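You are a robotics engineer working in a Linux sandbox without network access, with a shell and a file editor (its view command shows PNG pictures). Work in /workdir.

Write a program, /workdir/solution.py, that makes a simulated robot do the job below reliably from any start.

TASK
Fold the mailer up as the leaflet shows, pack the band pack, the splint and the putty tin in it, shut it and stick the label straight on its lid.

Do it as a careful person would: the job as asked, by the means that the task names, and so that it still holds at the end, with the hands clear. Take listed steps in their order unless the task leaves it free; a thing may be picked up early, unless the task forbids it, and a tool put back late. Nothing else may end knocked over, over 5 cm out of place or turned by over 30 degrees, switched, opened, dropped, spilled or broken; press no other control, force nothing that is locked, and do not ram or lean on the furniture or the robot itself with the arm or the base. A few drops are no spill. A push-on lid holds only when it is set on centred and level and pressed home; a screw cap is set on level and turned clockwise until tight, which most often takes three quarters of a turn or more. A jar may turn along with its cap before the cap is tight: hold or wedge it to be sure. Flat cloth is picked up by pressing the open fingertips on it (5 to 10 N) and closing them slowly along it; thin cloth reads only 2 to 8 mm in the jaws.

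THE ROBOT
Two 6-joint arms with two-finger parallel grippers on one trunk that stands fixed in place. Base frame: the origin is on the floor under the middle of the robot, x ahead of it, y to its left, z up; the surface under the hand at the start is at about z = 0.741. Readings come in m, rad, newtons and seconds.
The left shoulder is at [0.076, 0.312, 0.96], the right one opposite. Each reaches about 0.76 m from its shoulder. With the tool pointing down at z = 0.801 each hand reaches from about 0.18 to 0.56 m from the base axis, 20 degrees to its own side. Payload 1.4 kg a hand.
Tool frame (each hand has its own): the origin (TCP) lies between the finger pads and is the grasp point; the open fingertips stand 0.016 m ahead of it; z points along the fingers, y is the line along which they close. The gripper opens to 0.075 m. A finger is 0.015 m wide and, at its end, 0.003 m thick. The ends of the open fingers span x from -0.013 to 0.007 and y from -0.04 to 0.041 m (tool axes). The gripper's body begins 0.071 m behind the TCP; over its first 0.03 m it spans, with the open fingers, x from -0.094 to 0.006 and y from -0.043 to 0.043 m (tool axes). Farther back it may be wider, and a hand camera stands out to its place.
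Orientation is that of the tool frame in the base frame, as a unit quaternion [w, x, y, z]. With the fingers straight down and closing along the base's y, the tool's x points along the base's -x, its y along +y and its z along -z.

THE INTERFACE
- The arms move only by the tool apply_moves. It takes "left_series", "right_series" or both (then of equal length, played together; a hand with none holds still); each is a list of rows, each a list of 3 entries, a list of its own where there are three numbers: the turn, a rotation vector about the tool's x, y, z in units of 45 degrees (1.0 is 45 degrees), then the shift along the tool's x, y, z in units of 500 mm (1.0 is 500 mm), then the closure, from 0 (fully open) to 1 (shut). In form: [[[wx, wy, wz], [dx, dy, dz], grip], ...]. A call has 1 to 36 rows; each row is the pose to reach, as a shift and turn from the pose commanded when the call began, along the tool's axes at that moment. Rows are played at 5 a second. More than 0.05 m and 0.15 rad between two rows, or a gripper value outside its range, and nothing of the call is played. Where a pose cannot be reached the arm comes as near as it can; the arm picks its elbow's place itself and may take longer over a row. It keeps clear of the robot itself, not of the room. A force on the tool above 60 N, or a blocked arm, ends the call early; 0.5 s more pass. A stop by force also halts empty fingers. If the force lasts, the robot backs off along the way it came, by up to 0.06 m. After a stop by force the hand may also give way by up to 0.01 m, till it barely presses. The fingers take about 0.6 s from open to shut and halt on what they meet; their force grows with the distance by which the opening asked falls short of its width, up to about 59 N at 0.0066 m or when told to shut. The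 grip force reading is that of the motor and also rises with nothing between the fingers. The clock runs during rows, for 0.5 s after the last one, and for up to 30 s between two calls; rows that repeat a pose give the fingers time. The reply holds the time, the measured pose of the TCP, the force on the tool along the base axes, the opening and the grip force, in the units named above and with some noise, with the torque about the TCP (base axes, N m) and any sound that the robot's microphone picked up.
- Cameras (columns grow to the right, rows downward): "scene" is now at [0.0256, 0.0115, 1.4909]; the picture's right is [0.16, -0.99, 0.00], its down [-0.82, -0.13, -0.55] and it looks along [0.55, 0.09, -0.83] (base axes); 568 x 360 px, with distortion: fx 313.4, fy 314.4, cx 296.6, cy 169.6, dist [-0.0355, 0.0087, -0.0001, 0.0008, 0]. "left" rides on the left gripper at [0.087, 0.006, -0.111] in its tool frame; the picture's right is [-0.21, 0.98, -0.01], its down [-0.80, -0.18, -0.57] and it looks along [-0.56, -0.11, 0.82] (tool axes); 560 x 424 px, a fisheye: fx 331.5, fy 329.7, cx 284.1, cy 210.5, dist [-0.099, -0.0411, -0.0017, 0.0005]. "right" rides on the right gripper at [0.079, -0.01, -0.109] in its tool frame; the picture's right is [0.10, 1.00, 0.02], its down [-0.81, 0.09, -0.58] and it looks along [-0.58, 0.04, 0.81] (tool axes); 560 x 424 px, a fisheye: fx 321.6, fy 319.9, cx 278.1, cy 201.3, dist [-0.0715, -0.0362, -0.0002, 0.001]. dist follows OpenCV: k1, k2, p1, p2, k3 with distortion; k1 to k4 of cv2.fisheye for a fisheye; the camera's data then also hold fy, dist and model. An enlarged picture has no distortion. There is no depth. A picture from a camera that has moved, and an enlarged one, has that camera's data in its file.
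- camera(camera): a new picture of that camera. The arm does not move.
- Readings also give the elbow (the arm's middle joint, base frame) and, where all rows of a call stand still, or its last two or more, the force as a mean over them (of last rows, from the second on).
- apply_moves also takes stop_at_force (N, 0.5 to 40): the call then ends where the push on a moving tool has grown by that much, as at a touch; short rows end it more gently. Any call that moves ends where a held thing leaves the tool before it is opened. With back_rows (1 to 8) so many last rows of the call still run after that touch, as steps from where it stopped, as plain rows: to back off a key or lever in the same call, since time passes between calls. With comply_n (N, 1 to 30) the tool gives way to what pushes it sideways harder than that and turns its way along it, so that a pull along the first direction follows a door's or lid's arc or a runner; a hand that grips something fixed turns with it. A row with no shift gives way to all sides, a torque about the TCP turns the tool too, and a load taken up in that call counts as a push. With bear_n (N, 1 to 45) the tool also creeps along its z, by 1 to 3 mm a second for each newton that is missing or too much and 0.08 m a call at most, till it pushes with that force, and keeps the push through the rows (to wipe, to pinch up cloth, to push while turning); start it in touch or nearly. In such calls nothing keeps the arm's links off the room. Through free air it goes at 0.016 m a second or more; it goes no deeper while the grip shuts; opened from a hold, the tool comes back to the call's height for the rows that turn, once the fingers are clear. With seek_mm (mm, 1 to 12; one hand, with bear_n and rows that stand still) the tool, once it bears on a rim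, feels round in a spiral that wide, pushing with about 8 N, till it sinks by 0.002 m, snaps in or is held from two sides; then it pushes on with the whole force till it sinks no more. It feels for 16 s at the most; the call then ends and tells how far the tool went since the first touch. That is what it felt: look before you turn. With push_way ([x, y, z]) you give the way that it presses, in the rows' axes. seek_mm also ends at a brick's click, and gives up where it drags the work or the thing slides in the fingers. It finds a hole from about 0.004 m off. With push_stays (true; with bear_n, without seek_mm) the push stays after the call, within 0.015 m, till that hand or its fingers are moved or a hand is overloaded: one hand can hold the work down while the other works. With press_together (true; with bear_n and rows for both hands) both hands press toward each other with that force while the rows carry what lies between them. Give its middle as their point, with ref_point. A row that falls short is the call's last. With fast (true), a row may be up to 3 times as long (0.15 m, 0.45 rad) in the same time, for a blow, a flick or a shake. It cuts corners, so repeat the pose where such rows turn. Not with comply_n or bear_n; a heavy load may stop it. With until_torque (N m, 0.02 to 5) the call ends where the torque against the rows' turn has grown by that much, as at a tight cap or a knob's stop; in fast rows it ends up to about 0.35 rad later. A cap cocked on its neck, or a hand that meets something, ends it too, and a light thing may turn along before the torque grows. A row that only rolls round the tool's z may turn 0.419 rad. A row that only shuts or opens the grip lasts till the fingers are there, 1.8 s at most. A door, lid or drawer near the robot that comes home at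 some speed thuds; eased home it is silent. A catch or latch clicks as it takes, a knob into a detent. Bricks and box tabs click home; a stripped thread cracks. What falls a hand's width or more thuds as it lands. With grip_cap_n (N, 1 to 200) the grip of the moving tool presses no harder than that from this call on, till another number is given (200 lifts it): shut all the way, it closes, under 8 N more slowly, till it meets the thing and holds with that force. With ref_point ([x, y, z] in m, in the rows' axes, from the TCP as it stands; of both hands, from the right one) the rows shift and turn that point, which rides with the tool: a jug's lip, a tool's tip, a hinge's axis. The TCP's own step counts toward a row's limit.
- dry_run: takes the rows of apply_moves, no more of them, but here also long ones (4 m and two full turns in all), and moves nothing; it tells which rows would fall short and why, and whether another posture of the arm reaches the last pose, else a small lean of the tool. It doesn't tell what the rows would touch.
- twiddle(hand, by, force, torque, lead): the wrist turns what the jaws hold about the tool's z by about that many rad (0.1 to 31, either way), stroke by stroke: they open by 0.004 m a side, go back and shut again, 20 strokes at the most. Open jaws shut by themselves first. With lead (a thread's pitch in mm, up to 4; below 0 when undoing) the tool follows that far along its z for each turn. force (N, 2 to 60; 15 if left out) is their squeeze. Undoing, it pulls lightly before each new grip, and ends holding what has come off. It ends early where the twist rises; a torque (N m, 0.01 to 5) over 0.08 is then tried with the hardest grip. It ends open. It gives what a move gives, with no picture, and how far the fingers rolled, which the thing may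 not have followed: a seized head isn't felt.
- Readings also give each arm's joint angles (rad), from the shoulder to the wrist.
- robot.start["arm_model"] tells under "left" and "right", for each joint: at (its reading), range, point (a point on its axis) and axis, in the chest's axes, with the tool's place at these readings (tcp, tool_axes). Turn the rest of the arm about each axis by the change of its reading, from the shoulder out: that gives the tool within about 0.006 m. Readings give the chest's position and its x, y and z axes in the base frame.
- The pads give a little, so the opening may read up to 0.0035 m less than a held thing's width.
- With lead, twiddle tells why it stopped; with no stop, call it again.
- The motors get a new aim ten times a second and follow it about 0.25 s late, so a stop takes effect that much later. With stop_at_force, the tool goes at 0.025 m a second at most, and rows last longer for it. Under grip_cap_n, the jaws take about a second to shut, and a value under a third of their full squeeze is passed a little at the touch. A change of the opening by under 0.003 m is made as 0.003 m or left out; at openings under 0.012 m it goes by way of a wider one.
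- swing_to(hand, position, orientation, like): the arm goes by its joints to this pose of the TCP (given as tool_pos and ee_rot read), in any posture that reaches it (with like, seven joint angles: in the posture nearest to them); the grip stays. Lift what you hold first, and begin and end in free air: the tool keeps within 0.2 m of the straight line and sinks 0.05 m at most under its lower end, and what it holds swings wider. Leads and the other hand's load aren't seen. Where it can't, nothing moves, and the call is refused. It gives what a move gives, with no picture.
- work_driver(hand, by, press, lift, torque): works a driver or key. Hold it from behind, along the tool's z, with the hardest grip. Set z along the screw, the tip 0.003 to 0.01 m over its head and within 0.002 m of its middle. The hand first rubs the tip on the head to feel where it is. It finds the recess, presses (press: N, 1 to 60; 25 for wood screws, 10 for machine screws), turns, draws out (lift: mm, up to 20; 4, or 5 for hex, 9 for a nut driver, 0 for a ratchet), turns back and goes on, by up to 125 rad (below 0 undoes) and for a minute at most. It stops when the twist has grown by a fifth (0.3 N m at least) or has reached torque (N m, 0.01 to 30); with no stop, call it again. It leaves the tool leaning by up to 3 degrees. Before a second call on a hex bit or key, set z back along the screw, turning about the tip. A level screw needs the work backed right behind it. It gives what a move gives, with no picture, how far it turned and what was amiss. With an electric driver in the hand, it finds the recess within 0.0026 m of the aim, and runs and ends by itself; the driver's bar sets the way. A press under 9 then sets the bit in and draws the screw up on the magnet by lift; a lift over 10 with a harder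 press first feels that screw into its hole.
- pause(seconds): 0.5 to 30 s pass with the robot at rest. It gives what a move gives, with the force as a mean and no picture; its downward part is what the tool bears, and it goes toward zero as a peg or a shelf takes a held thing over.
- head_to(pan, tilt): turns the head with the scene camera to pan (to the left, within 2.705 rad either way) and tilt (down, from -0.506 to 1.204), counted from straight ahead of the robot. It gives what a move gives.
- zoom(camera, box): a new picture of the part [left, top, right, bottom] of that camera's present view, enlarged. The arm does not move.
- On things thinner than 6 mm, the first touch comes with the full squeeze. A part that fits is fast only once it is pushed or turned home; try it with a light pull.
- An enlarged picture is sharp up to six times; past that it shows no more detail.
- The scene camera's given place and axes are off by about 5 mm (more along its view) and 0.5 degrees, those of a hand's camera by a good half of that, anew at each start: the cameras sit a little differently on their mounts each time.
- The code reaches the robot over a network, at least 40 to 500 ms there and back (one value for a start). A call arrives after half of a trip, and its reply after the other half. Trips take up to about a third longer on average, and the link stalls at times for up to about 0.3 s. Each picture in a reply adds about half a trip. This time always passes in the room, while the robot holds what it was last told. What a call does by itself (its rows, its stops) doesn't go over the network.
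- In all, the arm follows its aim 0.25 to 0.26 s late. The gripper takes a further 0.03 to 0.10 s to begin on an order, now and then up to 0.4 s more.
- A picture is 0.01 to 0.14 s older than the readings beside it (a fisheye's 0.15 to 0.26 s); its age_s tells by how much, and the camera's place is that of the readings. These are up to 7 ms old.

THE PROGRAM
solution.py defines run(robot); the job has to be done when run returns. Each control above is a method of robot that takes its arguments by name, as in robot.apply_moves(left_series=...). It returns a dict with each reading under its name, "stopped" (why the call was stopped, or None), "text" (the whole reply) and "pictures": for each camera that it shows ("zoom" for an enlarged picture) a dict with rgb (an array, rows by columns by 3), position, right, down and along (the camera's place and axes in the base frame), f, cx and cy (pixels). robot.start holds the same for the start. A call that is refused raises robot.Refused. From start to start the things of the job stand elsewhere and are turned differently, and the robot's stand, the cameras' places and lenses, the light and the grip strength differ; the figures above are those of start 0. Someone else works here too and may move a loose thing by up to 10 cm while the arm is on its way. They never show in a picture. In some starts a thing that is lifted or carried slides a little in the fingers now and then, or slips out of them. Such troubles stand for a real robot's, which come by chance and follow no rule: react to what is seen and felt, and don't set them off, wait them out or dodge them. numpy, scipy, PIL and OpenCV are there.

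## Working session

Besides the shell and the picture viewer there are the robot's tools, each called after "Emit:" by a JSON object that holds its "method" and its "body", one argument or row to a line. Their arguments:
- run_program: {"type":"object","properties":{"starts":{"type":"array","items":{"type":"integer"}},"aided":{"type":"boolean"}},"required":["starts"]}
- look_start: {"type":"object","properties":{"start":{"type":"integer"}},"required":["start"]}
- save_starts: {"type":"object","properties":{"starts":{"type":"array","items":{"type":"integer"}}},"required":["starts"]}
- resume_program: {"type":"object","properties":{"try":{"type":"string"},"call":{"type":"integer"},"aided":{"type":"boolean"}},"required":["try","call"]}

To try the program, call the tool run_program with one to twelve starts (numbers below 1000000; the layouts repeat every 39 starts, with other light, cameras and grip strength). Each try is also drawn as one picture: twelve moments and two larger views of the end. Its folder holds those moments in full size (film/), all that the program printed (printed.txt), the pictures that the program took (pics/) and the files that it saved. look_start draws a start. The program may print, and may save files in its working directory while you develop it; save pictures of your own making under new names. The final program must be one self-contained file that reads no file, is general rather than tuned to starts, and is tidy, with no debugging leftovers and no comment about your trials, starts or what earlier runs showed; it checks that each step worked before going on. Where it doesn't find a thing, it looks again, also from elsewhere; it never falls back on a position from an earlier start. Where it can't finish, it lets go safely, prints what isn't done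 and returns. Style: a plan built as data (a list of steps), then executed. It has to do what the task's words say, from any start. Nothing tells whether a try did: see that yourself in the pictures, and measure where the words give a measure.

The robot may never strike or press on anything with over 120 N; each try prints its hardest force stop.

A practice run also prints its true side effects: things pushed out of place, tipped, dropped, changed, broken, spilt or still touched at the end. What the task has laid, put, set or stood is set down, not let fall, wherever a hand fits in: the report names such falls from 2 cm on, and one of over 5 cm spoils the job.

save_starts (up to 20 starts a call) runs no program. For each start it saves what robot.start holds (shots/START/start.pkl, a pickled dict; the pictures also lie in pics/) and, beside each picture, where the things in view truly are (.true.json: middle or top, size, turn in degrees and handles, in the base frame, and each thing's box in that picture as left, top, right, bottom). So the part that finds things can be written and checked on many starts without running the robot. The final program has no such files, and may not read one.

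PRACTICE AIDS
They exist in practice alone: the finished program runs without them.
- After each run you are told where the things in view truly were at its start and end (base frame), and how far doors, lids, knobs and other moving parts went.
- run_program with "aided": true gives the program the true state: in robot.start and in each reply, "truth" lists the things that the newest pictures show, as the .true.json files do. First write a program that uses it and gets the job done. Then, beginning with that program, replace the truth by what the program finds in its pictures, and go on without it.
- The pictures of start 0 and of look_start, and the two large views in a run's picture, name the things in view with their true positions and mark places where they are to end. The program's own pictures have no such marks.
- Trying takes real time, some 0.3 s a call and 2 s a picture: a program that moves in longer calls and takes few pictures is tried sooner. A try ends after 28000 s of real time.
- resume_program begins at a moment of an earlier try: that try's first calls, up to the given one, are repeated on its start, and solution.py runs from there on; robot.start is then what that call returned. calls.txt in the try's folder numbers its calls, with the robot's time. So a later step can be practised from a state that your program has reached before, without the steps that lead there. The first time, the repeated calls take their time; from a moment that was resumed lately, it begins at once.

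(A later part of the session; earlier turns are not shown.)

```bash
cd /workdir && cat src/motion.py
```

```text
# ---------------------------------------------------------------- keeping clear

FULL_OPENING = 75 * MM


def arm_balls(hand, q):
    """Balls that cover an arm from its upper arm to its wrist: centres and radii."""
    _, points, lines = forward(hand, q)
    shoulder, elbow, knuckle, wrist = (points[..., j, :] for j in (1, 2, 3, 4))
    crook = elbow + 0.055 * unit(np.cross(knuckle - elbow, lines[..., 2, :]))
    centres = [wrist - 0.01 * lines[..., 4, :], wrist - 0.07 * lines[..., 4, :], knuckle]
    centres += [knuckle + (crook - knuckle) * s for s in (0.25, 0.5, 0.75, 1)] + [elbow, (shoulder + 2 * elbow) / 3]
    return np.stack(centres, -2), np.array([44, 46, 54, 40, 40, 45, 50, 58, 52]) * MM


def gripper_balls(T, closure):
    half = (1 - closure) * FULL_OPENING / 2 / MM
    balls = [(-44, 0, -115, 40), (86, 0, -122, 20), (50, 0, -122, 12), (15, 0, -122, 12)]
    for s in (-1, 1):
        balls += [(x, s * max(20, half + 10), -70, 33) for x in (-15, -72)]
        balls += [(-20, s * half, -32, 28), (-3, s * half, 2, 14)]
    balls = np.array(balls) * MM
    return apply(T, balls[:, :3]), balls[:, 3]


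def whole_arm(hand, T, closure):
    """Balls for an arm and its gripper at one or more poses, in one list."""
    T = np.reshape(T, (-1, 4, 4))
    (a, ra), (b, rb) = arm_balls(hand, solve_arm(hand, T)[0]), gripper_balls(T, closure)
    return np.concatenate([a, b], 1).reshape(-1, 3), np.tile(np.concatenate([ra, rb]), len(T))


def from_gripper(x, y, z, closure):
    """Roughly how far points in the tool's frame are from the gripper, all in mm."""
    half = (1 - closure) * FULL_OPENING / 2 / MM
    out, ahead, wide = np.abs(y) - half, z - 16, np.abs(x + 44) - 51
    finger = np.maximum.reduce([-out, out - 27, 0.94 * (out - 2.5) + 0.35 * ahead, wide, ahead, -66 - z,
                                0.79 * ahead - 0.61 * (x + 7)])
    plate = np.maximum.reduce([wide, np.abs(y) - 43, np.abs(z + 76) - 14])
    motor = np.maximum(np.sqrt((x + 47) ** 2 + y ** 2) - 34, np.abs(z + 120) - 35)
    camera = np.sqrt((x - np.clip(x, -20, 86)) ** 2 + y ** 2 + (z + 122) ** 2) - np.clip(x / 4, 8, 20)
    return np.minimum.reduce([finger, plate, motor, camera]), np.sqrt(x ** 2 + out ** 2 + ahead ** 2)


def nearest(centres, radii, points, reach=0.0):
    """For each set of balls, its least distance from points (or from balls with the radii in reach)."""
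    flat, points = centres.reshape(-1, 3).astype(np.float32), points.astype(np.float32)
    squares = (flat ** 2).sum(1)[:, None] - 2 * flat @ points.T + (points ** 2).sum(1)
    least = (np.sqrt(np.maximum(squares, 0)) - np.float32(reach)).min(1)
    return (least.reshape(centres.shape[:2]) - radii).min(1)


class Room:
    """What one arm has to keep clear of: the table, points of things, the other arm and the robot's trunk."""

    def __init__(self, arm, table, points, other):
        self.arm, self.hand, self.load, self.table, self.points, self.other = arm, arm.hand, arm.load, table, points, other

    def from_other_arm(self, T, closure):
        (arm, arm_radii), (tool, tool_radii) = arm_balls(self.hand, solve_arm(self.hand, T)[0]), gripper_balls(T, closure)
        return nearest(np.concatenate([arm, tool], 1), np.concatenate([arm_radii, tool_radii]), *self.other)

    def from_robot(self, T, closure):
        """The least gap to the other arm and the trunk. The robot guards its trunk by the poses that it reads."""
        q = self.arm.read_joints(T)
        parts = np.concatenate([apply(forward(self.hand, q)[0], np.array([(-44, 0, -85), (86, 0, -122)]) * MM),
                                arm_balls(self.hand, q)[0][:, [0, 2, 3, 4]]], 1)
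        trunk = np.maximum(parts[..., 0] - (0.225, 0.182, 0.185, 0.205, 0.2, 0.195), parts[..., 2] - 0.96).min(1)
        return np.minimum(self.from_other_arm(T, closure), trunk) - self.arm.wariness

    def clearance(self, T, closure, touching=False):
        """The least gap at each pose. A touching tool is forgiven what is close to its fingertips."""
        arm, arm_radii = arm_balls(self.hand, solve_arm(self.hand, T)[0])
        half = (1 - closure) * FULL_OPENING / 2 / MM
        corners = [(x, s * y, z) for x in (7, -95) for s in (-1, 1) for y, z in ((half + 27, -50), (43, -66))]
        corners += [(104, 0, -118), (90, 0, -104)] + ([] if touching else [(0, -half, 17), (0, half, 17)])
        gaps = np.minimum(apply(T, np.array(corners) * MM)[..., 2].min(1), (arm[..., 2] - arm_radii).min(1))
        gaps -= self.table + CARD
        gaps = np.minimum(gaps, self.from_robot(T, closure))
        left = np.flatnonzero(gaps > -0.02) if len(self.points) else []
        for first in range(0, len(left), 100):
            some = left[first:first + 100]
            back = inverse(T[some]).astype(np.float32) / np.float32(MM)
            x, y, z = np.moveaxis(back[:, :3, :3] @ self.points.T.astype(np.float32) + back[:, :3, 3:], 1, 0)
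            away, from_tips = from_gripper(x, y, z, closure)
            if touching:
                away += np.maximum(0, 16 - 0.3 * from_tips)
            gaps[some] = np.minimum.reduce([gaps[some], away.min(1) * MM,
                                            nearest(arm[some, :6], arm_radii[:6], self.points)])
        if self.load and len(self.points) and not touching:
            gaps = np.minimum(gaps, nearest(T[:, None, :3, 3], self.load, self.points))
        return gaps

    def route(self, start, goal, closure, random):
        """Joint vectors of a free way between two poses."""
        ends = np.array([start, goal])
        end_joints, end_gaps = solve_arm(self.hand, ends)[0], self.clearance(ends, closure)
        weights = np.array([0.4, 0.4, 0.3, 0.2, 0.2, 0.12])

        def free(a, b, margin):
            q = np.linspace(a, b, 3 + int(np.linalg.norm((b - a) * weights) / 0.012))
            off_ends = np.linalg.norm((q[:, None] - end_joints) * weights, axis=2)
            wanted = np.minimum(margin, (end_gaps - 0.002 + 0.08 * off_ends).min(1))
            return np.all(self.clearance(forward(self.hand, q)[0], closure) >= wanted)

        if free(*end_joints, 0.015):
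            return end_joints
        for count, spread, margin in ((60, 0.05, 0.015), (200, 0.09, 0.015), (300, 0.04, 0.008), (400, 0.1, 0.004)):
            shares = np.clip(random.uniform(-0.5, 1.5, (count, 1)), 0, 1)
            T = forward(self.hand, end_joints[0] + shares * (end_joints[1] - end_joints[0]))[0]
            T[:, :3, 3] += (random.normal(0, 0.5, (count, 3)) + random.uniform(0, 2.5, (count, 1)) * EZ
                            - random.uniform(0, 1.5, (count, 1)) * T[:, :3, 2]) * spread
            T[:, :3, :3] = T[:, :3, :3] @ rot(random.normal(0, 2 * spread, (count, 3)))
            q, room = solve_arm(self.hand, T)
            nodes = np.vstack([end_joints, q[(room > 0.05) & (self.clearance(T, closure) > margin)]])
            lengths = np.linalg.norm((nodes[:, None] - nodes) * weights, axis=2) + 0.01
            lengths[0, 1] = lengths[1, 0] = 0
            tried = set()
            for _ in range(150):
                before = dijkstra(lengths, indices=1, return_predecessors=True)[1]
                if before[0] < 0:
                    break
                way = [0]
                while way[-1] != 1:
                    way.append(before[way[-1]])
                for a, b in zip(way, way[1:]):
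                    if (a, b) not in tried and not free(nodes[a], nodes[b], margin):
                        lengths[a, b] = lengths[b, a] = 0
                        for node in {a, b} - {0, 1}:
                            lengths[node] *= 1.15
                            lengths[:, node] *= 1.15
                        break
                    tried.add((a, b))
                else:
                    return nodes[way]
        raise Trouble(f"the {self.hand} hand has no free way")


def _turns():
    """Tool orientations spread over all that point down or sideways."""
    turns = []
    for tilt, count in ((0, 1), (12, 8), (24, 12), (35, 16), (45, 24), (54, 24), (66, 24), (78, 24), (90, 24)):
        for lean in np.arange(count) * 2 * math.pi / count:
            tip_over = rot(tilt * DEG * np.array([math.cos(lean), math.sin(lean), 0]))
            turns += [tip_over @ rot(EZ * heading * DEG) @ axes(-EZ, EX) for heading in range(0, 360, 15)]
    return np.array(turns)


TURNS = _turns()


@dataclass
class Stop:
    """A station of a stroke: the tool poses that would do there, in the work's frame, and what each costs."""

    poses: np.ndarray
    costs: np.ndarray
    angles: dict = field(default_factory=dict)  # the mailer's creases by then
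    force: tuple = (0, 0, 0)  # to push with
    at: tuple = TIP  # the point of the tool that pushes
    without: tuple = ()  # what may be brushed
    closure: float = 1.0
    speed: float = 0.07  # of the way to it
    grasps: np.ndarray = None  # for each pose, the tool's turn on what it holds
    swing: float = 42  # how far the tool may turn on the way to it


def closure_for(opening):
    return 1 - opening * MM / FULL_OPENING


def touch(point, normal=None, like=None, finger=None, turns=TURNS, **more):
    """A stop with the fingertips at a point (mm), lying on a surface with this normal.

    like gives each orientation a cost. Of open fingers, the one that lies toward finger is meant.
    """
    costs = like(turns) if like else np.zeros(len(turns))
    turns, costs = turns[np.isfinite(costs)], costs[np.isfinite(costs)]
    place, thickness = np.asarray(point) * MM - turns @ TIP, 2.5 * MM
    if finger is not None:
        thickness /= 2
        half = (1 - more["closure"]) * FULL_OPENING / 2 + thickness
        place -= turns[:, :, 1] * (half * np.sign(turns[:, :, 1] @ finger))[:, None]
    if normal is not None:
        place += np.outer(np.abs(normal @ turns) @ [8 * MM, thickness, 0], normal)
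    return Stop(pose(turns, place), costs, **more)


def either(stops, dislike=1.0):
    """One stop with the poses of several; the earlier ones are liked better."""
    return replace(stops[0], grasps=None, poses=np.vstack([stop.poses for stop in stops]),
                   costs=np.concatenate([stop.costs + dislike * k for k, stop in enumerate(stops)]))


def near(axis, way, degrees, both_ways=False):
    """A liking for orientations with a tool axis (0, 1, 2) along a way, or either way; none beyond so many degrees."""
    def cost(turns):
        cosine = turns[:, :, axis] @ unit(way)
        off = np.arccos(np.clip(np.abs(cosine) if both_ways else cosine, -1, 1)) / (degrees * DEG)
        return np.where(off < 1, off ** 2, np.inf)
    return cost


def both(*likings):
    return lambda turns: sum(liking(turns) for liking in likings)


def plan_stroke(frame, stops, rooms):
    """A pose for each stop, such that the arm stays in reach, keeps clear and turns little; with their cost."""
    trail, total, last, last_grasps = [], None, None, None
    for stop, room in zip(stops, rooms):
        T = frame @ stop.poses
        q, reach = solve_arm(room.hand, T)
        cost = stop.costs + 0.1 * q[:, 4] ** 4 + 6 * np.minimum(0, SIDE[room.hand] * T[:, 1, 2]) ** 2
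        if np.any(stop.force):
            pushed = pushing(room.hand, T, frame[:3, :3] @ stop.force, stop.at)
            reach = np.minimum(reach, solve_arm(room.hand, pushed)[1])
            cost += (gap(T, pushed)[0] / 0.12) ** 2
        cost += np.where(reach > 0.04, (np.maximum(0, 0.3 - reach) / 0.2) ** 2, np.inf)
        kept = np.flatnonzero(np.isfinite(cost))
        before = np.zeros(len(kept), int)
        if last is not None and len(kept):
            cosine = (T[kept, :3, :3].reshape(-1, 9) @ last.reshape(-1, 9).T - 1) / 2
            ways = np.where(cosine > math.cos(stop.swing * DEG), 8 * (1 - cosine) * (42 / stop.swing) ** 2 + total, np.inf)
            if stop.grasps is not None and last_grasps is not None:
                ways += np.abs(stop.grasps[kept, None] - last_grasps)
            cost[kept] += ways.min(1)
            before, kept = ways.argmin(1)[np.isfinite(cost[kept])], kept[np.isfinite(cost[kept])]
        gaps = room.clearance(T[kept], stop.closure, touching=True) if len(kept) else np.zeros(0)
        if np.any(stop.force) and len(kept):
            gaps = np.minimum(gaps, room.from_robot(pushed[kept], stop.closure))
        cost = cost[kept] + (np.maximum(0, 0.014 - gaps) / 0.006) ** 2
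        best = [k for k in np.argsort(cost)[:500] if gaps[k] > 0]
        if not best:
            lack = "no room" if len(kept) else "no reach"
            raise Trouble(f"the {room.hand} hand has {lack} at stop {len(trail)} of its stroke")
        total, chosen = cost[best], kept[best]
        last, last_grasps = T[chosen, :3, :3], None if stop.grasps is None else stop.grasps[chosen]
        trail.append((T[chosen], before[best]))
    poses, k = [], 0
    for T, before in reversed(trail):
        poses.append(T[k])
        k = before[k]
    return np.array(poses[::-1]), float(total[0])


# ---------------------------------------------------------------- moving

class Arm:
    """One arm: what it was told, what it reads, and how its true pose differs from the read one."""

    # wrist zeros, turn and shift of the base, sag of four joints, play of two, turn and shift of the camera
    USUAL = np.array([0] * 9 + [0.0005, 0.0002, 0.0005, 0.0003, 0.0025, 0.0015] + [0] * 6, float)
    SPREAD = np.array([0.04] * 3 + [0.011] * 3 + [0.009] * 3 + [0.0003, 0.0003, 0.002, 0.001, 0.0015, 0.001]
                      + [0.005] * 3 + [0.003] * 3)

    def __init__(self, hand, start):
        self.hand = hand
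        self.errors = self.USUAL
        self.load = 0.0  # radius of what it carries
        self.wariness = 0.0  # a wider berth for the robot itself, after it has balked
        self.update(start)
        self.closure = float(np.clip(1 - self.opening / FULL_OPENING, 0, 1))
        self.told = self.sent = self.read
        self.trend = np.zeros(6)
        self.mount = inverse(self.read) @ View(start["pictures"][hand]).given

    def update(self, reply):
        self.read = read_pose(reply, self.hand)
        self.opening = reply[self.hand + "_opening"]
        self.force = np.array(reply[self.hand + "_contact_force"])

    def send(self, read):
        """The pose to send for a wanted reading: each joint is led by as much as its friction holds it back."""
        before, q = solve_arm(self.hand, np.array([self.told, read]))[0]
        self.trend = np.clip(self.trend + (q - before) / 0.004, -1, 1)
        self.told, self.sent = read, forward(self.hand, q + JOINT_LAG * self.trend)[0]
        return self.sent

    @staticmethod
    def _bend(torques, errors):
        bend = np.zeros_like(torques)
        bend[..., 3:] += errors[:3]
        bend[..., 1:5] += errors[9:13] * torques[..., 1:5]
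        bend[..., 3:5] += errors[13:15] * np.tanh(torques[..., 3:5] / 0.1)
        return bend

    def _base(self, errors):
        return pose(None, errors[6:9]) @ about(ARM_BASE[self.hand], errors[3:6])

    def true_at(self, q, torques, errors):
        return self._base(errors) @ forward(self.hand, q + self._bend(torques, errors))[0]

    def to_true(self, read):
        q = solve_arm(self.hand, read)[0]
        return self.true_at(q, gravity_torques(self.hand, q), self.errors)

    def read_joints(self, true):
        q = solve_arm(self.hand, inverse(self._base(self.errors)) @ true)[0]
        return np.clip(q - self._bend(gravity_torques(self.hand, q), self.errors), JOINT_LOW + 0.02, JOINT_HIGH - 0.02)

    def to_read(self, true):
        return forward(self.hand, self.read_joints(true))[0]

    def camera_mount(self, errors=None):
        errors = self.errors if errors is None else errors
        return self.mount @ pose(rot(errors[15:18]), errors[18:21])

    @property
    def at(self):
        return self.to_true(self.read)

    @property
    def aim(self):
        return self.to_true(self.told)


class Rig:
    """The robot, moved by true poses of its tools."""

    def __init__(self, robot):
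        self.robot = robot
        self.arms = {hand: Arm(hand, robot.start) for hand in HANDS}
        self.reply = robot.start
        self.heard = ""

    def note(self, reply):
        self.reply = reply
        self.heard += reply["text"]
        for arm in self.arms.values():
            arm.update(reply)
        return reply

    def wait(self, seconds=0.5):
        self.note(self.robot.pause(seconds=seconds))

    def come_to_rest(self, hand):
        """After a stop, makes the commanded pose known again: it becomes the one that is read."""
        arm, read = self.arms[hand], self.arms[hand].read
        with contextlib.suppress(self.robot.Refused):
            self.note(self.robot.swing_to(hand=hand, position=read[:3, 3].tolist(), orientation=quaternion(read),
                                          like=reading_from_joints(hand, solve_arm(hand, read)[0])))
        arm.told = arm.sent = read

    def move(self, paths, speed=0.1, **options):
        """Plays paths of equal length together: {hand: [pose or (pose, closure), ...]}."""
        return self.play(self.rows_along({hand: [(self.arms[hand].to_read(goal[0]), goal[1]) if isinstance(goal, tuple)
                                                 else (self.arms[hand].to_read(goal), None) for goal in path]
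                                          for hand, path in paths.items()}, speed), **options)

    def rows_along(self, paths, speed):
        rows = {hand: [] for hand in paths}
        last = {hand: (self.arms[hand].told, self.arms[hand].closure) for hand in paths}
        for goals, pace in zip(zip(*paths.values()), np.broadcast_to(speed, len(next(iter(paths.values()))))):
            goals = {hand: (T, last[hand][1] if closure is None else closure) for hand, (T, closure) in zip(paths, goals)}
            gaps = np.array([gap(last[hand][0], goals[hand][0]) for hand in paths])
            count = max(1, math.ceil(5 * np.max(gaps / [pace, 0.5]) - 0.05))
            shares = np.arange(1, count + 1) / count
            for hand in paths:
                (A, a), (B, b) = last[hand], goals[hand]
                rows[hand] += zip(blend(A, B, shares), a + (b - a) * shares)
            last = goals
        return rows

    def follow(self, hand, joints, closure):
        """Goes through joint vectors as briskly as rows allow."""
        q = np.vstack([np.linspace(a, b, 200) for a, b in zip(joints, joints[1:])])
        T = forward(hand, q)[0]
        shifts, turns = gap(T[:-1], T[1:])
        rows = np.cumsum(np.maximum(shifts / 0.033, turns / 0.105))
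        count = max(1, math.ceil(rows[-1]))
        chosen = np.searchsorted(rows, rows[-1] * np.arange(1, count + 1) / count - 1e-9) + 1
        return self.play({hand: [(read, closure) for read in self.arms[hand].to_read(T[chosen])]})

    def play(self, rows, slips=4, **options):
        """Plays rows of read poses and closures; tells whether all were played to the full.

        Card that only brushes both fingers stops the robot like a lost thing: so many such slips are passed over.
        """
        total = len(next(iter(rows.values())))
        size = math.ceil(total / math.ceil(total / 36))
        for first in range(0, total, size):
            series, before = {}, {hand: dict(vars(self.arms[hand])) for hand in rows}
            for hand, steps in rows.items():
                arm, steps = self.arms[hand], steps[first:first + size]
                moves = inverse(arm.sent) @ np.array([arm.send(T) for T, _ in steps])
                series[hand + "_series"] = [[(rotvec(T[:3, :3]) / (45 * DEG)).tolist(), (T[:3, 3] / 0.5).tolist(),
                                             float(np.clip(closure, 0, 1))] for T, (_, closure) in zip(moves, steps)]
                arm.closure = steps[-1][1]
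            try:
                reply = self.note(self.robot.apply_moves(**series, **options))
            except self.robot.Refused as refusal:
                for hand in rows:
                    vars(self.arms[hand]).update(before[hand])
                raise Trouble(f"a move was refused: {refusal}") from refusal
            if not reply["stopped"] and "out of reach" not in reply["text"]:
                continue
            for arm in self.arms.values():
                arm.wariness += 0.008 * bool(re.search("would meet|near the", reply["text"]) and arm.wariness < 0.02)
            wanted = {hand: [(arm.told, arm.closure)] for hand, arm in self.arms.items()}
            slipped = re.search(r"row (\d+).*left the tool", reply["text"])
            for hand in HANDS if slipped else rows:
                if reply["stopped"] or f"{hand} hand out of reach" in reply["text"]:
                    self.come_to_rest(hand)
            if not (slipped and slips):
                return False
            rest = {hand: steps[min(first + int(slipped[1]), total) - 1:] for hand, steps in rows.items()}
            wanted.update({hand: steps[:1] for hand, steps in rest.items()})
            return self.play(self.rows_along(wanted, 0.16), slips - 1) and self.play(rest, slips - 1, **options)
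        return True

    def grip(self, hand, closure, **options):
        return self.play({hand: [(self.arms[hand].told, closure)] * 2}, **options)
```

```bash
cd /workdir && cat src/slide.py
```

```text
# ---------------------------------------------------------------- putting the mailer where the hands can work

@dataclass
class Stand:
    """Where the mailer should lie for a step. Spots are (x, y, radius) in its frame, in mm."""

    ahead: float  # of the robot
    bare: tuple = ()  # spots where the fingers need the bare table
    hidden: tuple = ()  # spots where nothing to be packed should be left
    rehearsed: bool = True


# Inner corners of the flat blank (mm), each with the normals of its two edges, which point into the card.
NOTCHES = np.array([np.array([(x, y, 0), *(rot(np.outer(normals, EZ) * DEG) @ EX)]) * (s, 1, 1)
                    for x, y, *normals in ((0, -110, 45, 135), (157, -62, 90, 180), (157, 62, 180, 270),
                                           (102, 122, 135, 268), (88, 240, 180, 255)) for s in (1, -1)[:1 + bool(x)]])


def carried_along(bench, stop, frames, **more):
    """The same stop with the mailer at each of these poses."""
    return [replace(stop, poses=step @ stop.poses, force=step[:3, :3] @ stop.force, without=tuple(PANELS)[1:], **more)
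            for step in inverse(bench.mailer) @ frames]


def off_notch(notch, gap_mm):
    """The point (mm) that lies so far from both edges of a notch."""
    return notch[0] - gap_mm * (notch[1] + notch[2]) / (1 + notch[1] @ notch[2])


def faces(notch, other):
    """Whether a finger stays in a notch when it pushes toward the other one."""
    return np.all(notch[1:] @ unit(other[0] - notch[0]) > notch[1] @ notch[2] + 0.2)


def wedging(bench, notch, other, frames):
    """Stops that set shut fingertips on the table in a notch and push toward another one, all along a way."""
    edges = TURNS @ (FINGER_EDGES[4:8] - FINGER_EDGES[:4]).T
    overhang = np.max(notch[1:] @ edges / np.maximum(edges[:, 2:], 1e-6), (1, 2))  # which would ride up on the card
    costs = np.where(overhang < 0.42, np.maximum(0, overhang / 0.3) ** 2, np.inf) + near(2, -EZ, 60)(TURNS)

    def stop(off, high=0, push=0.0, press=0.0):
        return touch(off_notch(notch, off) + high * EZ, EZ, lambda _: costs, speed=0.06,
                     force=push * unit(other[0] - notch[0]) - press * EZ)

    way = carried_along(bench, stop(7, 0, 4, 2.5), frames)
    for later, step in zip(way[1:], np.diff(apply(inverse(bench.mailer) @ frames, notch[0] * MM), axis=0)):
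        later.force = later.force + 1.5 * step / max(np.linalg.norm(step), 0.01)
    return ([stop(17, 25), stop(17), stop(17, 0, 0, 3), stop(3, 0, 0, 2.5)] + way
            + [carried_along(bench, last, frames[-1:])[0] for last in (stop(10, 0, 0, 1), stop(17, 25))])


def plan_sliding(bench, frames):
    """A stroke for each hand that takes the flat blank along a way, or None."""
    pairs = [(a, b) for a in NOTCHES for b in NOTCHES if np.any(a != b) and faces(a, b) and faces(b, a)]
    tips = [apply(frames, np.array([off_notch(notch, 17) for notch in pair]) * MM) for pair in pairs]
    strains = [np.sum((points[..., :2] - ((0.38, 0.22), (0.38, -0.22))) ** 2 * (4, 1)) for points in tips]
    for k in np.argsort(strains):
        if bench.inland(tips[k]).min() > 0.01 and np.diff(tips[k][..., 1]).max() < 0.05:
            with contextlib.suppress(Trouble):
                strokes = [bench.plan(hand, wedging(bench, *pairs[k][::-SIDE[hand]], frames)) for hand in HANDS]
                left, right = (np.array(bench.pushed(stroke))[:, None] for stroke in strokes)
                if all(bench.room("left", other=(B, 1)).from_other_arm(A, 1) > 0.015 for A, B in zip(left, right)):
                    return strokes
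    return None


def slide(bench, frames):
    """Slides the flat blank along a way between the fingertips of both hands, as far as they can go with it."""
    for count in range(min(len(frames), 7), 1, -1):
        if strokes := plan_sliding(bench, frames[:count]):
            bench.play(*[bench.begin(stroke)[:-2] for stroke in strokes])
            for _ in range(2):
                for stroke in strokes:
                    lag = bench.mailer[:3, :3].T @ bench.short_of(stroke[:-2])
                    stroke.stops[-3].force += np.clip(110 * lag, -2, 2) * (1, 1, 0)
                bench.play(*[stroke[-3:-2] for stroke in strokes])
            bench.play(*[stroke[-2:] for stroke in strokes])
            bench.mailer = frames[count - 1]
            return
    raise Trouble("the hands cannot get at the blank's corners")


def drag(bench, frames):
    """Takes the mailer along a way by its standing front wall."""
    hand = nearer_hands(frames[len(frames) // 2])[0]
    grasp = astride("front", SIDE[hand] * 20, -96, bench.angles, np.minimum((88, 88, 82), bench.angles["front"] + 10),
                    90 + SIDE[hand] * np.arange(-10, 41, 10))
    stroke = bench.plan(hand, [replace(grasp, closure=closure_for(44))] + carried_along(bench, grasp, frames[1:], speed=0.05))
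    bench.clamp(hand, stroke.poses[0], 0)
    del bench.holds[hand]
    bench.play(stroke[1:])
    bench.home_in(hand, stroke.poses[-1], 3 * MM)
    bench.holds[hand] = stroke.poses[-1], np.zeros(3)
    bench.shift(frames[-1])


def outline_of(bench):
    places = folded(bench.angles)
    return np.vstack([apply(places[name], along_outline(panel[3], 0.03)[0]) for name, panel in PANELS.items()])


def from_fixtures(bench):
    return distances(bench.things["feeder"], bench.things["leaflet"])


def best_place(bench, stand, action, content):
    """The pose of the mailer nearest to a stand's at which an action can be planned; content favours the present one."""
    here = np.array([*bench.mailer[:2, 3], yaw_of(bench.mailer)])
    scales = np.array([0.025, 0.06, 8 * DEG])
    wanted = np.array([stand.ahead, 0.04, -90 * DEG]) + scales * bench.whim[0] * (1.5, 1, 0.5)
    offsets = np.stack(np.meshgrid(np.arange(-3, 6, 0.25), np.arange(-2, 4.5, 0.25), np.arange(-3, 3.1, 0.5)), -1).reshape(-1, 3)
    offsets = np.vstack([wrap(here - wanted) / scales, offsets])
    x, y, yaw = (wanted + offsets * scales).T
    places = level(x, y, bench.mailer[2, 3], yaw)
    far = from_fixtures(bench)
    spare = np.minimum(far[cells(apply(places, outline_of(bench)))].min(1) - 0.005,
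                       bench.inland(apply(places, PANELS["floor"][3])).min(1))
    for spot in np.array(stand.bare) * MM:
        points = apply(places, spot * (1, 1, 0))
        spare = np.minimum.reduce([spare, far[cells(points)] - spot[2], bench.inland(points) - 0.012])
    costs = np.where((spare > 0.008) & (x > 0.305), np.sum(offsets ** 2, 1) + np.maximum(0, 0.022 - spare) / 0.002, np.inf)
    costs[0] = np.sum(offsets[0] ** 2) if spare[0] > 0 else np.inf
    ranks = np.sqrt(costs)
    ranks[0] -= content
    for _ in range(30):
        k = np.argmin(ranks)
        if np.isfinite(ranks[k]) and (not stand.rehearsed or bench.rehearse(action, places[k])):
            return places[k] if k else bench.mailer
        ranks[np.linalg.norm(offsets - offsets[k], axis=1) < 0.9] = np.inf
    raise Trouble("there is no place for the mailer where the hands have room")


def frames_through(bench, stations, counts):
    """Poses of the mailer along stations (x and y of its hub, its yaw), with so many steps between each two."""
    legs = [stations[..., k, None, :] + np.diff(stations, axis=-2)[..., k, None, :] * np.arange(1, count + 1)[:, None] / count
            for k, count in enumerate(counts) if count]
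    x, y, yaw = np.moveaxis(np.concatenate([stations[..., :1, :], *legs], -2), -1, 0)
    return level(x, y, bench.mailer[2, 3], yaw) @ pose(None, -HUB)


def way_to(bench, goal):
    """Poses that take the mailer to a goal on the table, clear of the fixtures and past few loose things."""
    start, end = (np.append(apply(T, HUB)[:2], yaw_of(T)) for T in (bench.mailer, goal))
    turn = wrap(end[2] - start[2])
    end[2] = start[2] + turn
    vias = [start[:2], end[:2], *GRID[75:145:7, 160:280:8, :2].reshape(-1, 2)]
    stations = np.array([[start, end, end, end]] + [[start, (*via, start[2] + a * turn), (*via, start[2] + b * turn), end]
                                                    for via in vias for a, b in ((0, 1), (0.5, 0.5), (0, 0), (1, 1))])
    legs = np.linalg.norm(np.diff(stations, axis=1) * (1, 1, 0.17), axis=2)
    frames = frames_through(bench, stations, (6, 10, 6))
    swept = cells(apply(frames.reshape(-1, 4, 4), outline_of(bench)).reshape(len(frames), -1, 3))
    gaps = from_fixtures(bench)[swept].min(1)
    costs = legs.sum(1) + 0.01 * (legs > 0).sum(1) + 20 * np.maximum(0, min(0.025, gaps.max()) - gaps)
    costs += 20 * np.maximum(0, 0.09 - bench.inland(stations).min(1))
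    costs += sum(0.1 * (distances(bench.things[name])[swept].min(1) < 0.012) for name in loose_items(bench))
    k = np.argmin(costs)
    return frames_through(bench, stations[k], np.ceil(legs[k] / 0.04 - 0.01).astype(int))


def spot_points(place, spots, scale=1.0):
    rings = np.vstack([share * rim_of((2, 2, 0), True)[0][::4] for share in (0.3, 0.65, 1)])
    return [apply(place, ((x, y, 0) + scale * radius * rings) * MM) for x, y, radius in spots]


def bring_to(bench, attempt, stand, action):
    """Moves the mailer to the best place for an action, after taking loose things out of its way."""
    for round_ in range(14):
        glance_at_items(bench)
        frames = way_to(bench, best_place(bench, stand, action, 1.2 + 0.1 * round_))
        needed = spot_points(frames[-1], stand.bare, 0.6 + 0.25 * attempt) + spot_points(frames[-1], stand.hidden)
        if len(frames) > 1:
            needed += [apply(blend(A, B, np.array([0.5, 1])), outline_of(bench)).reshape(-1, 3) for A, B in zip(frames, frames[1:])]
        from_needed, from_card = distances(*needed), distances(apply(bench.mailer, outline_of(bench)))
        in_the_way = [name for name in loose_items(bench) if from_needed[cells(bench.things[name])].min()
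                      < min(0.012, from_card[cells(bench.things[name])].min())]
        if stand.rehearsed and len(frames) == 1 and not bench.rehearse(action, bench.mailer, loose_items(bench)):
            in_the_way += [name for name in loose_items(bench) if not bench.rehearse(action, bench.mailer, [name])]
        if in_the_way:
            set_aside(bench, min(in_the_way, key=lambda name: bench.items[name].place[0, 3]), frames[-1], needed)
        elif len(frames) > 1:
            (drag if bench.angles["front"] > 45 else slide)(bench, frames)
        else:
            return
        bench.step_back()
        find_mailer(bench)
```

View /workdir/start0/pics/000_scene.png

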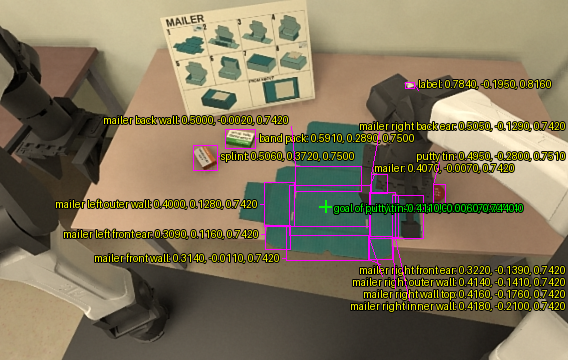

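```bash
cd /workdir && cat exp/dev.py && ls exp | tr '\n' ' ' && ls runs | tail -15 | tr '\n' ' '
```

```text
# ---- development helpers
import time,pickle,traceback,base64,zlib
np.set_printoptions(formatter={'float':lambda v:'%.0f'%v},linewidth=200)
_LOG=open('log.txt','w')
NOW=[0,0]
def log(*a):
    _LOG.write(' '.join(map(str,a))+'\n');_LOG.flush()
def print(*a): log('PRINT',*a)
TRUE_NAMES={'front wall':'front','back wall':'back','lid':'lid','tuck flap':'tuck'};SHORT={'front':'F','back':'B','lid':'lid','tuck':'tuck'}
for _s in HANDS:
    for _n,_m,_k in (('front ear','front ear','fe'),('back ear','back ear','be'),('outer wall','outer','o'),('wall top','top','t'),('inner wall','inner','i'),('lid wing','wing','w')):
        TRUE_NAMES[f'{_s} {_n}']=f'{_s} {_m}';SHORT[f'{_s} {_m}']=_s[0].upper()+_k
TRUTH={};TRUE_ANGLES={};FRESH=set()
def take_truth(r):
    if r.get('truth'): FRESH.clear()
    for t in r.get('truth') or []:
        TRUTH[t['name']]=t
        if 'now' in t and t['name'][7:] in TRUE_NAMES: TRUE_ANGLES[TRUE_NAMES[t['name'][7:]]]=t['now'];FRESH.add(TRUE_NAMES[t['name'][7:]])
KNOWN=('stops so far','time_s','chest','head pan','left joints','right joints')+tuple(h+'_'+k for h in HANDS for k in ('tool','ee','contact','moment','opening','grip','joint','elbow','mean'))
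def callers(n=7): return '>'.join(f.name for f in traceback.extract_stack()[-n-2:-2] if f.name[0] not in '_<' and f.name not in('play','move','note','execute','perform'))
def wrapped(owner,name):
    def deco(f):
        space=globals() if owner is None else None
        old=space[name] if space else getattr(owner,name)
        def _new(*a,**k): return f(old,*a,**k)
        space.__setitem__(name,_new) if space else setattr(owner,name,_new)
    return deco
@wrapped(Eyes,'corrected')
def _(old,self,r,camera):
    _moved(r);return old(self,r,camera)
def _moved(r):
    before=dict(TRUTH);take_truth(r);NOW[1]+=1
    for n in ('mailer','label',*ITEMS):
        c,d=before.get(n),TRUTH.get(n)
        if c and not VERB[0] and (math.dist(c['centre'],d['centre'])>.004 or abs(c['yaw']-d['yaw'])>2) and not (n!='mailer' and re.search('carry|label',callers(14))) and not (n=='mailer' and re.search('slide|drag',callers(14))):
            log('   MOVED',n,f"[{NOW[0]:.0f}s]",np.subtract(d['centre'],c['centre'])*1000,'%.0f'%(d['yaw']-c['yaw']),callers())
@wrapped(Rig,'note')
def _(old,self,r):
    NOW[0]=r['time_s'];_moved(r)
    e=' ; '.join(l for l in r['text'].replace(r['stopped'] or '@','').split('\n') if l and not l.startswith(KNOWN))
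    if e or r['stopped']: log('   >>',f"[{r['time_s']:.0f}s]",r['stopped'] or '',e[:200],callers())
    return old(self,r)
def true_mailer():
    m=TRUTH['mailer'];return level(*m['centre'][:2],(m['centre'][2]+sum(m['foot_top_z']))/3-0.0015,m['yaw']*DEG)
def pstr(T): return f"{T[:3,3]*1000} {yaw_of(T)/DEG:.0f}"
def estr(T,t,period=360): return f"err{(T[:2,3]-t['centre'][:2])*1000} {wrap(yaw_of(T)/DEG-t['yaw'],period):.1f}" if t else ''
def astr(b):
    s=''
    for n,k in SHORT.items():
        a,t=b.angles[n],TRUE_ANGLES.get(n,0)
        if 'top' in n: continue
        if 'inner' in n: h=n.split()[0];a,t=rolled(b.angles,h),t+TRUE_ANGLES.get(h+' top',0)
        if n in b.locked_creases() and abs(a-t)<4: continue
        if abs(a)>2.5 or n in FRESH and abs(t)>4: s+=f" {k}={a:.0f}"+(f"(!{t:.0f})" if n in FRESH and abs(a-t)>4 else '')
    return s
@wrapped(MailerFit,'track')
def _(old,*a):
    r=old(*a);COVER.append(r[2]);return r
COVER=[]
@wrapped(None,'find_mailer')
def _(old,b):
    COVER.clear();t=time.process_time()
    try: old(b)
    finally: log(f"  SEEN [{NOW[0]:.0f}s] {pstr(b.mailer)} {estr(b.mailer,TRUTH.get('mailer'))} c{np.array(COVER)*100} {time.process_time()-t:.0f}s |"+astr(b))
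@wrapped(None,'find_blank')
def _(old,b):
    old(b);log(f"  BLANK {pstr(b.mailer)} {estr(b.mailer,TRUTH.get('mailer'))} dz{(b.mailer[2,3]-true_mailer()[2,3])*1e3 if TRUTH else 0:.1f} edge {b.edge[0]:.3f} {b.edge[1]:.2f}")
@wrapped(None,'find_item')
def _(old,b,n):
    was=b.items.get(n)
    try: old(b,n)
    except Trouble: log('  ITEM',n,'NOT FOUND');raise
    i,t=b.items[n],TRUTH.get(n)
    if not was or gap(was.place,i.place)[0]>.003 or 'pack' in callers(2): log(f"  ITEM {n} {pstr(i.place)} {estr(i.place,t,180)} size{i.size*1e3}",*((np.array(t['size'])*1e3,'tilt',t['tilt']) if t else ()),'in',pstr(inverse(b.mailer)@i.place))
@wrapped(None,'find_label')
def _(old,b):
    old(b);t=TRUTH.get('label');log(f"  LABEL {pstr(b.label)} {estr(b.label,t)}",'dz%.1f'%((b.label[2,3]-t['centre'][2])*1e3) if t else '')
def snapshot(b):
    d={k:v for k,v in vars(b).items() if k not in('rig','arms','eyes','random','items')};d['items']={n:vars(i) for n,i in b.items.items()}
    return dict(bench=d,arms={h:(a.errors,a.mount) for h,a in b.arms.items()},correction=b.eyes.correction,call=NOW[1])
SNAPS=[]
@wrapped(None,'perform')
def _(old,b,step,attempt):
    SNAPS.append(pickle.loads(pickle.dumps(snapshot(b))));pickle.dump(SNAPS,open('snaps.pkl','wb'))
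    log(f"STEP [{NOW[0]:.0f}s #{NOW[1]}] {step.what} ({attempt}) cpu {time.process_time():.0f}");old(b,step,attempt)
@wrapped(Trouble,'__init__')
def _(old,self,*a):
    old(self,*a);self.where=callers(6)
Trouble.__str__=lambda self:self.args[0]+' @'+self.where
def resumed(robot,blob):
    s=pickle.loads(zlib.decompress(base64.b64decode(blob)));r=robot.pause(seconds=0.5)
    for h in HANDS: r['pictures'].update(robot.camera(camera=h)['pictures'])
    robot.start=r;b=Bench(Rig(robot));vars(b).update(s['bench']);b.items={n:Item(**i) for n,i in b.items.items()};b.eyes.correction=s['correction']
    for h,a in b.arms.items(): a.errors,a.mount=s['arms'][h];b.rig.come_to_rest(h)
    b.eyes.turn(HEAD_POSES[0]);NOW[1]+=s['call']+3;return b
def state(b,tag,*hands):
    s=f"   [{NOW[0]:.0f}s] {tag}: ";Mi=inverse(b.mailer)
    for h in hands:
        a=b.arms[h];s+=f"{h[0]} tip{apply(Mi@a.at,TIP)*1000} z{(Mi@a.at)[:3,2]*9} F{Mi[:3,:3]@a.force} o{a.opening*1000:.0f} "
    log(s,' '.join(f"{SHORT[n]}={a:.0f}" for n,a in TRUE_ANGLES.items() if n in FRESH and abs(a-b.seen[n])>5))
VERB=[0];SHOT=[]
@wrapped(Bench,'play')
def _(old,self,*sts,**k):
    n=len(sts[0].stops);step=VERB[0] or n
    for i in range(0,n,step):
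        ps=[st[i:i+step] for st in sts];old(self,*ps,**k)
        if SHOT and not k: shot(self,*SHOT)
        if VERB[0] or not k and n>5: state(self,f"{i+len(ps[0].stops)}/{n} lag"+''.join(f"{self.mailer[:3,:3].T@self.short_of(p)*1000}" for p in ps),*[p.hand for p in ps],*(self.holds if not VERB[0] or HOLDS else ()))
HOLDS=[]
def shot(b,p=(0,0,30),w=.16): b.eyes.close_up(apply(b.mailer,np.array(p)*MM),w,w*.7)
def why(b,hand,stop):
    r=b.room(hand,stop.angles,stop.without,(PARKED[OTHER[hand]],1.));T=b.mailer@stop.poses;ok=solve_arm(hand,T)[1]>.04
    log('why: reach',ok.sum(),'of',len(ok));T=T[ok]
    if not len(T): return
    g=r.clearance(T,stop.closure,True);F=folded({**b.angles,**stop.angles})
    for k in np.argsort(-g)[:1]:
        parts={n:apply(b.mailer@F[n],PANEL_POINTS[n]) for n in PANELS if n not in stop.without};parts={n:p[p[:,2]>b.mailer[2,3]+.005] for n,p in parts.items()};parts.update({n:p for n,p in b.things.items() if n not in stop.without})
        far=whole_arm(OTHER[hand],PARKED[OTHER[hand]],1.)
        base=Room(b.arms[hand],r.table,np.zeros((0,3)),far).clearance(T[k:k+1],stop.closure,True)[0]
        gs={n:Room(b.arms[hand],-1,p,far).clearance(T[k:k+1],stop.closure,True)[0] for n,p in parts.items() if len(p)}
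        log('  why z',(inverse(b.mailer)@T[k])[:3,2]*9,'x',(inverse(b.mailer)@T[k])[:3,0]*9,'table/trunk %.0f other %.0f'%(base*1e3,r.from_robot(T[k:k+1],stop.closure)[0]*1e3),{n:round(v*1e3) for n,v in gs.items() if v<.006})
WHY=[1]
@wrapped(Bench,'plan')
def _(old,self,hand,*choices):
    try: return old(self,hand,*choices)
    except Trouble as e:
        m=re.search(r'stop (\d+)',str(e))
        if m and WHY[0] and not re.search('slide|carrying|rehearse',callers(12)): why(self,hand,choices[-1][int(m[1])])
        raise
@wrapped(Room,'route')
def _(old,self,start,goal,closure,random):
    try: return old(self,start,goal,closure,random)
    except Trouble:
        E=np.array([start,goal]);log('why route: gaps',self.clearance(E,closure)*1e3,'robot',self.from_robot(E,closure)*1e3,'room',solve_arm(self.hand,E)[1]*100,'at',(E[:,:3,3]*1e3).ravel(),closure);raise
@wrapped(None,'camera_over_blank')
def _(old,view,mailer):
    NOW[1]+=1;guess=view.pose;c=old(view,mailer);CAL.append('-' if c is None else '%.0f/%.1f'%(gap(guess,c)[0]*1e3,gap(guess,c)[1]/DEG))
    if len(CAL)==10: log('  CAL',*CAL);CAL.clear()
    return c
CAL=[]
for _n in ('slide','drag'):
    @wrapped(None,_n)
    def _(old,b,frames,n=_n):
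        old(b,frames);log(f"  {n.upper()} {len(frames)} to {pstr(frames[-1])}, got to {pstr(b.mailer)}")
for _n in ('carry','hook'):
    @wrapped(None,_n)
    def _(old,b,name,*a,n=_n):
        s=pstr(b.items[name].place);old(b,name,*a);log(f"  {n.upper()} {name} {s} to {pstr(b.items[name].place)}")
@wrapped(Bench,'rehearse')
def _(old,b,action,mailer,items=()):
    def act(*a):
        try: action(*a)
        except Trouble as e: log('   not at',pstr(mailer),e.args[0][4:],'hold'*('hold' in e.where),*items);raise
    return old(b,act,mailer,items)
@wrapped(None,'execute')
def _(old,b,plan):
    t=time.time()
    try: return old(b,plan)
    except Exception: log('CRASH',*['\n  '+l.strip()[:170] for l in traceback.format_exc().split('\n') if l.strip() and l.strip()[0] not in '~^'][-5:]);return []
    finally: SNAPS.append(snapshot(b));pickle.dump(SNAPS,open('snaps.pkl','wb'));log(f"END [{NOW[0]:.0f}s #{NOW[1]}] real {time.time()-t:.0f} cpu {time.process_time():.0f}")

BADS=[]
@wrapped(MailerFit,'track')
def _(old,self,mailer,guesses,turns):
    r=old(self,mailer,guesses,turns);A=r[1];T={n:TRUE_ANGLES[n] for n in FRESH}
    e=max([abs(A[n]-T[n]) for n in T if not re.search('top|inner',n)]+[abs(rolled(A,h)-rolled(T,h)) for h in HANDS if h+' top' in T and h+' inner' in T]+[0])
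    if e>9 or r[2]<.88 or 20<guesses[-1]['lid']: BADS.append(dict(call=NOW[1],pose=self.view.pose,height=self.height,locked=self.locked,mailer=mailer,guesses=guesses,turns=list(turns),truth=T,e=e));pickle.dump(BADS,open('bads.pkl','wb'))
    return r
EYE=[]
def hand_shot(b,hand,tag,**k):
    b.rig.wait();r=b.rig.robot.camera(camera=hand);_moved(r);a=b.arms[hand];p=dict(r['pictures'][hand]);p['rgb']=cv2.imencode('.png',p['rgb'])[1]
    EYE.append(dict(tag=tag,call=NOW[1],pic=p,pose=a.at@a.camera_mount(),tool=a.at,mailer=b.mailer,label=b.label,truth=copy.deepcopy({n:TRUTH.get(n) for n in ('label','mailer',*ITEMS)}),**k));pickle.dump(EYE,open('eye.pkl','wb'))
@wrapped(Bench,'begin')
def _(old,b,st):
    r=old(b,st);c=callers(3)
    if c.endswith('carry') and len(st.stops)>3: n=st.stops[0].without[0];hand_shot(b,st.hand,n,item=vars(b.items[n]))
    if c.endswith('stick_label') and len(st.stops)<12: hand_shot(b,st.hand,'label')
    return r
@wrapped(Bench,'home_in')
def _(old,b,hand,*a):
    old(b,hand,*a)
    if callers(3).endswith('stick_label') and b.holds: hand_shot(b,hand,'hanging');shot(b,(0,0,90));t=TRUTH.get('label');log('   hanging',*((np.array(t['centre'])*1e3,t['yaw'],t['tilt']) if t else ()))
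@wrapped(None,'stick_label')
def _(old,b,a):
    old(b,a)
    if TRUTH: t,m=TRUTH['label'],TRUTH['mailer'];log('  STUCK',apply(inverse(level(*m['centre'][:2],b.mailer[2,3],m['yaw']*DEG)),np.array(t['centre']))*1e3,'yaw',t['yaw']-m['yaw'],'tilt',t['tilt'],'lid',TRUE_ANGLES['lid'])
body.py dev.py go.py k1.py k2.py lab.py p1.py p2.py p3.py p4.py p5.py p6.py p7.py stored.py x.py 120_start52 120_start57 120_start59 120_start62 120_start66 120_start77 121_start51 122_start51 123_start51 124_start51 125_start51 126_start51 127_start51 128_start77 129_start77 
```

```bash
cd /workdir && ls tmp | head -50 | tr '\n' ' '; ls; cat exp/p7.py exp/k1.py
```

```text
a.txt body.pkl c0.jpg c12.jpg c25.jpg cal.pkl data.pkl e.py edges.pkl f0 f0.out f1 f1.out f10 f10.out f11 f11.out f12 f12.out f13 f13.out f14 f14.out f15 f15.out f16 f16.out f17 f17.out f18 f18.out f19 f19.out f2 f2.out f20 f20.out f21 f21.out f22 f22.out f23 f23.out f24 f24.out f25 f25.out f26 f26.out f27 __pycache__
b.sh
clean.py
exp
f.sh
fs.sh
l.sh
log.txt
ls.sh
old
pics
r.sh
runs
s.sh
shots
solution.py
src
start0
tmp
tools
v.sh
def trial(b,hand,panel,hinge,out,radius,top,push,lift,spots,tilt,names):
    st=b.plan(hand,prising(panel,hinge,out,radius,top,push,lift,tilt))
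    b.hold(spots,st,press=25)
    b.play(b.begin(st)[:5]);s=f"{panel} P{push} z{(inverse(b.mailer)@st.poses[0])[:3,2]*9}:"
    for k in range(6,11):
        b.play(st[k:k+1]);b.rig.wait(1);F=b.mailer[:3,:3].T@b.arms[hand].force;shot(b,(*hinge,15),.15)
        lag=b.mailer[:3,:3].T@b.short_of(st[:k+1])*1e3
        s+=" "+'/'.join('%.0f'%TRUE_ANGLES[n] for n in names)+f":lag{lag}F{F}"
        if np.linalg.norm(lag)>30: break
    log(s);b.play(st[-2:]);b.angles[panel]=10;b.step_back();find_mailer(b)
def go(b):
    for a in [("left", "left wing", (-92.2, 192), -EX, 53.5, 35, 8.5,2.7, [(45, 195), (45, 175)],0,['left wing']),
              ("right", "right inner", (170, 0), EX, 63.7, 48, 8,2.4, [(-25,0),(-45,0)],0,['right outer','right top','right inner']),
              ("left", "left front ear", (-100, -87), -EX, 57, 40, 7,1.5, [(40, -90), (60, -90)],0,['left front ear']),
              ("right", "right back ear", (100, 87), EX, 57, 40, 7,1.5, [(-40, 90), (-60, 90)],0,['right back ear']),]:
        try: trial(b,*a)
        except Trouble as e: log('trouble',e);b.recover()
def tell(b,hand,tag):
    s=SIDE[hand];shot(b,(s*80,0,30),.13);F=b.mailer[:3,:3].T@b.arms[hand].force;T=TRUE_ANGLES
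    log(f" {tag}: tip{b.tip(hand)} o{b.arms[hand].opening*1e3:.0f} F{F} |",*('%.0f'%T[n]+'?'*(n not in FRESH) for n in (*side_panels(hand),'front','back')),'tilt',TRUTH['mailer']['tilt'])
def lock(b,hand):
    stand_walls(b)
    way_in = side_seating(hand, [(86, 21, 30, 34, 3.5, 2), (95, 23, 22, 20, 4, 2), (95, 23, 17, 15, 5, 6)])
    way_out = side_seating(hand, [(95, 23, 19, 18, 1, 0), (82, 20, 30, 44, 0, 0), (78, 12, 100, 70, 0, 0)])
    st = b.plan(hand, side_rolling(hand, 14, b.angles) + way_in + way_out)
    b.hold([(-SIDE[hand] * x, y) for x in (25, 45, 10) for y in (0, 25)], st, press=18)
    b.play(b.begin(st)[:3]);b.rig.heard = ""
    for k in range(4,11): b.play(st[k:k+1]);tell(b,hand,k)
    for press in (12,18,23):
      for wide in (11,14.5):
        stop=side_seating(hand,[(95,23,17,wide,6,press)])[0]
        if "click" not in b.rig.heard: b.play(Stroke(hand, [stop], b.mailer @ stop.poses));tell(b,hand,f'P{press} w{wide}')
    b.play(st[-3:]);b.angles.update(side_angles(hand, *((90, 180) if "click" in b.rig.heard else (52, 105))));b.step_back();find_mailer(b)
    if b.angles[hand+' outer']>82: b.achieved.add(hand+' side');return True
def go(b):
    lock(b,'left') or lock(b,'left')
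    lock(b,'right')
```

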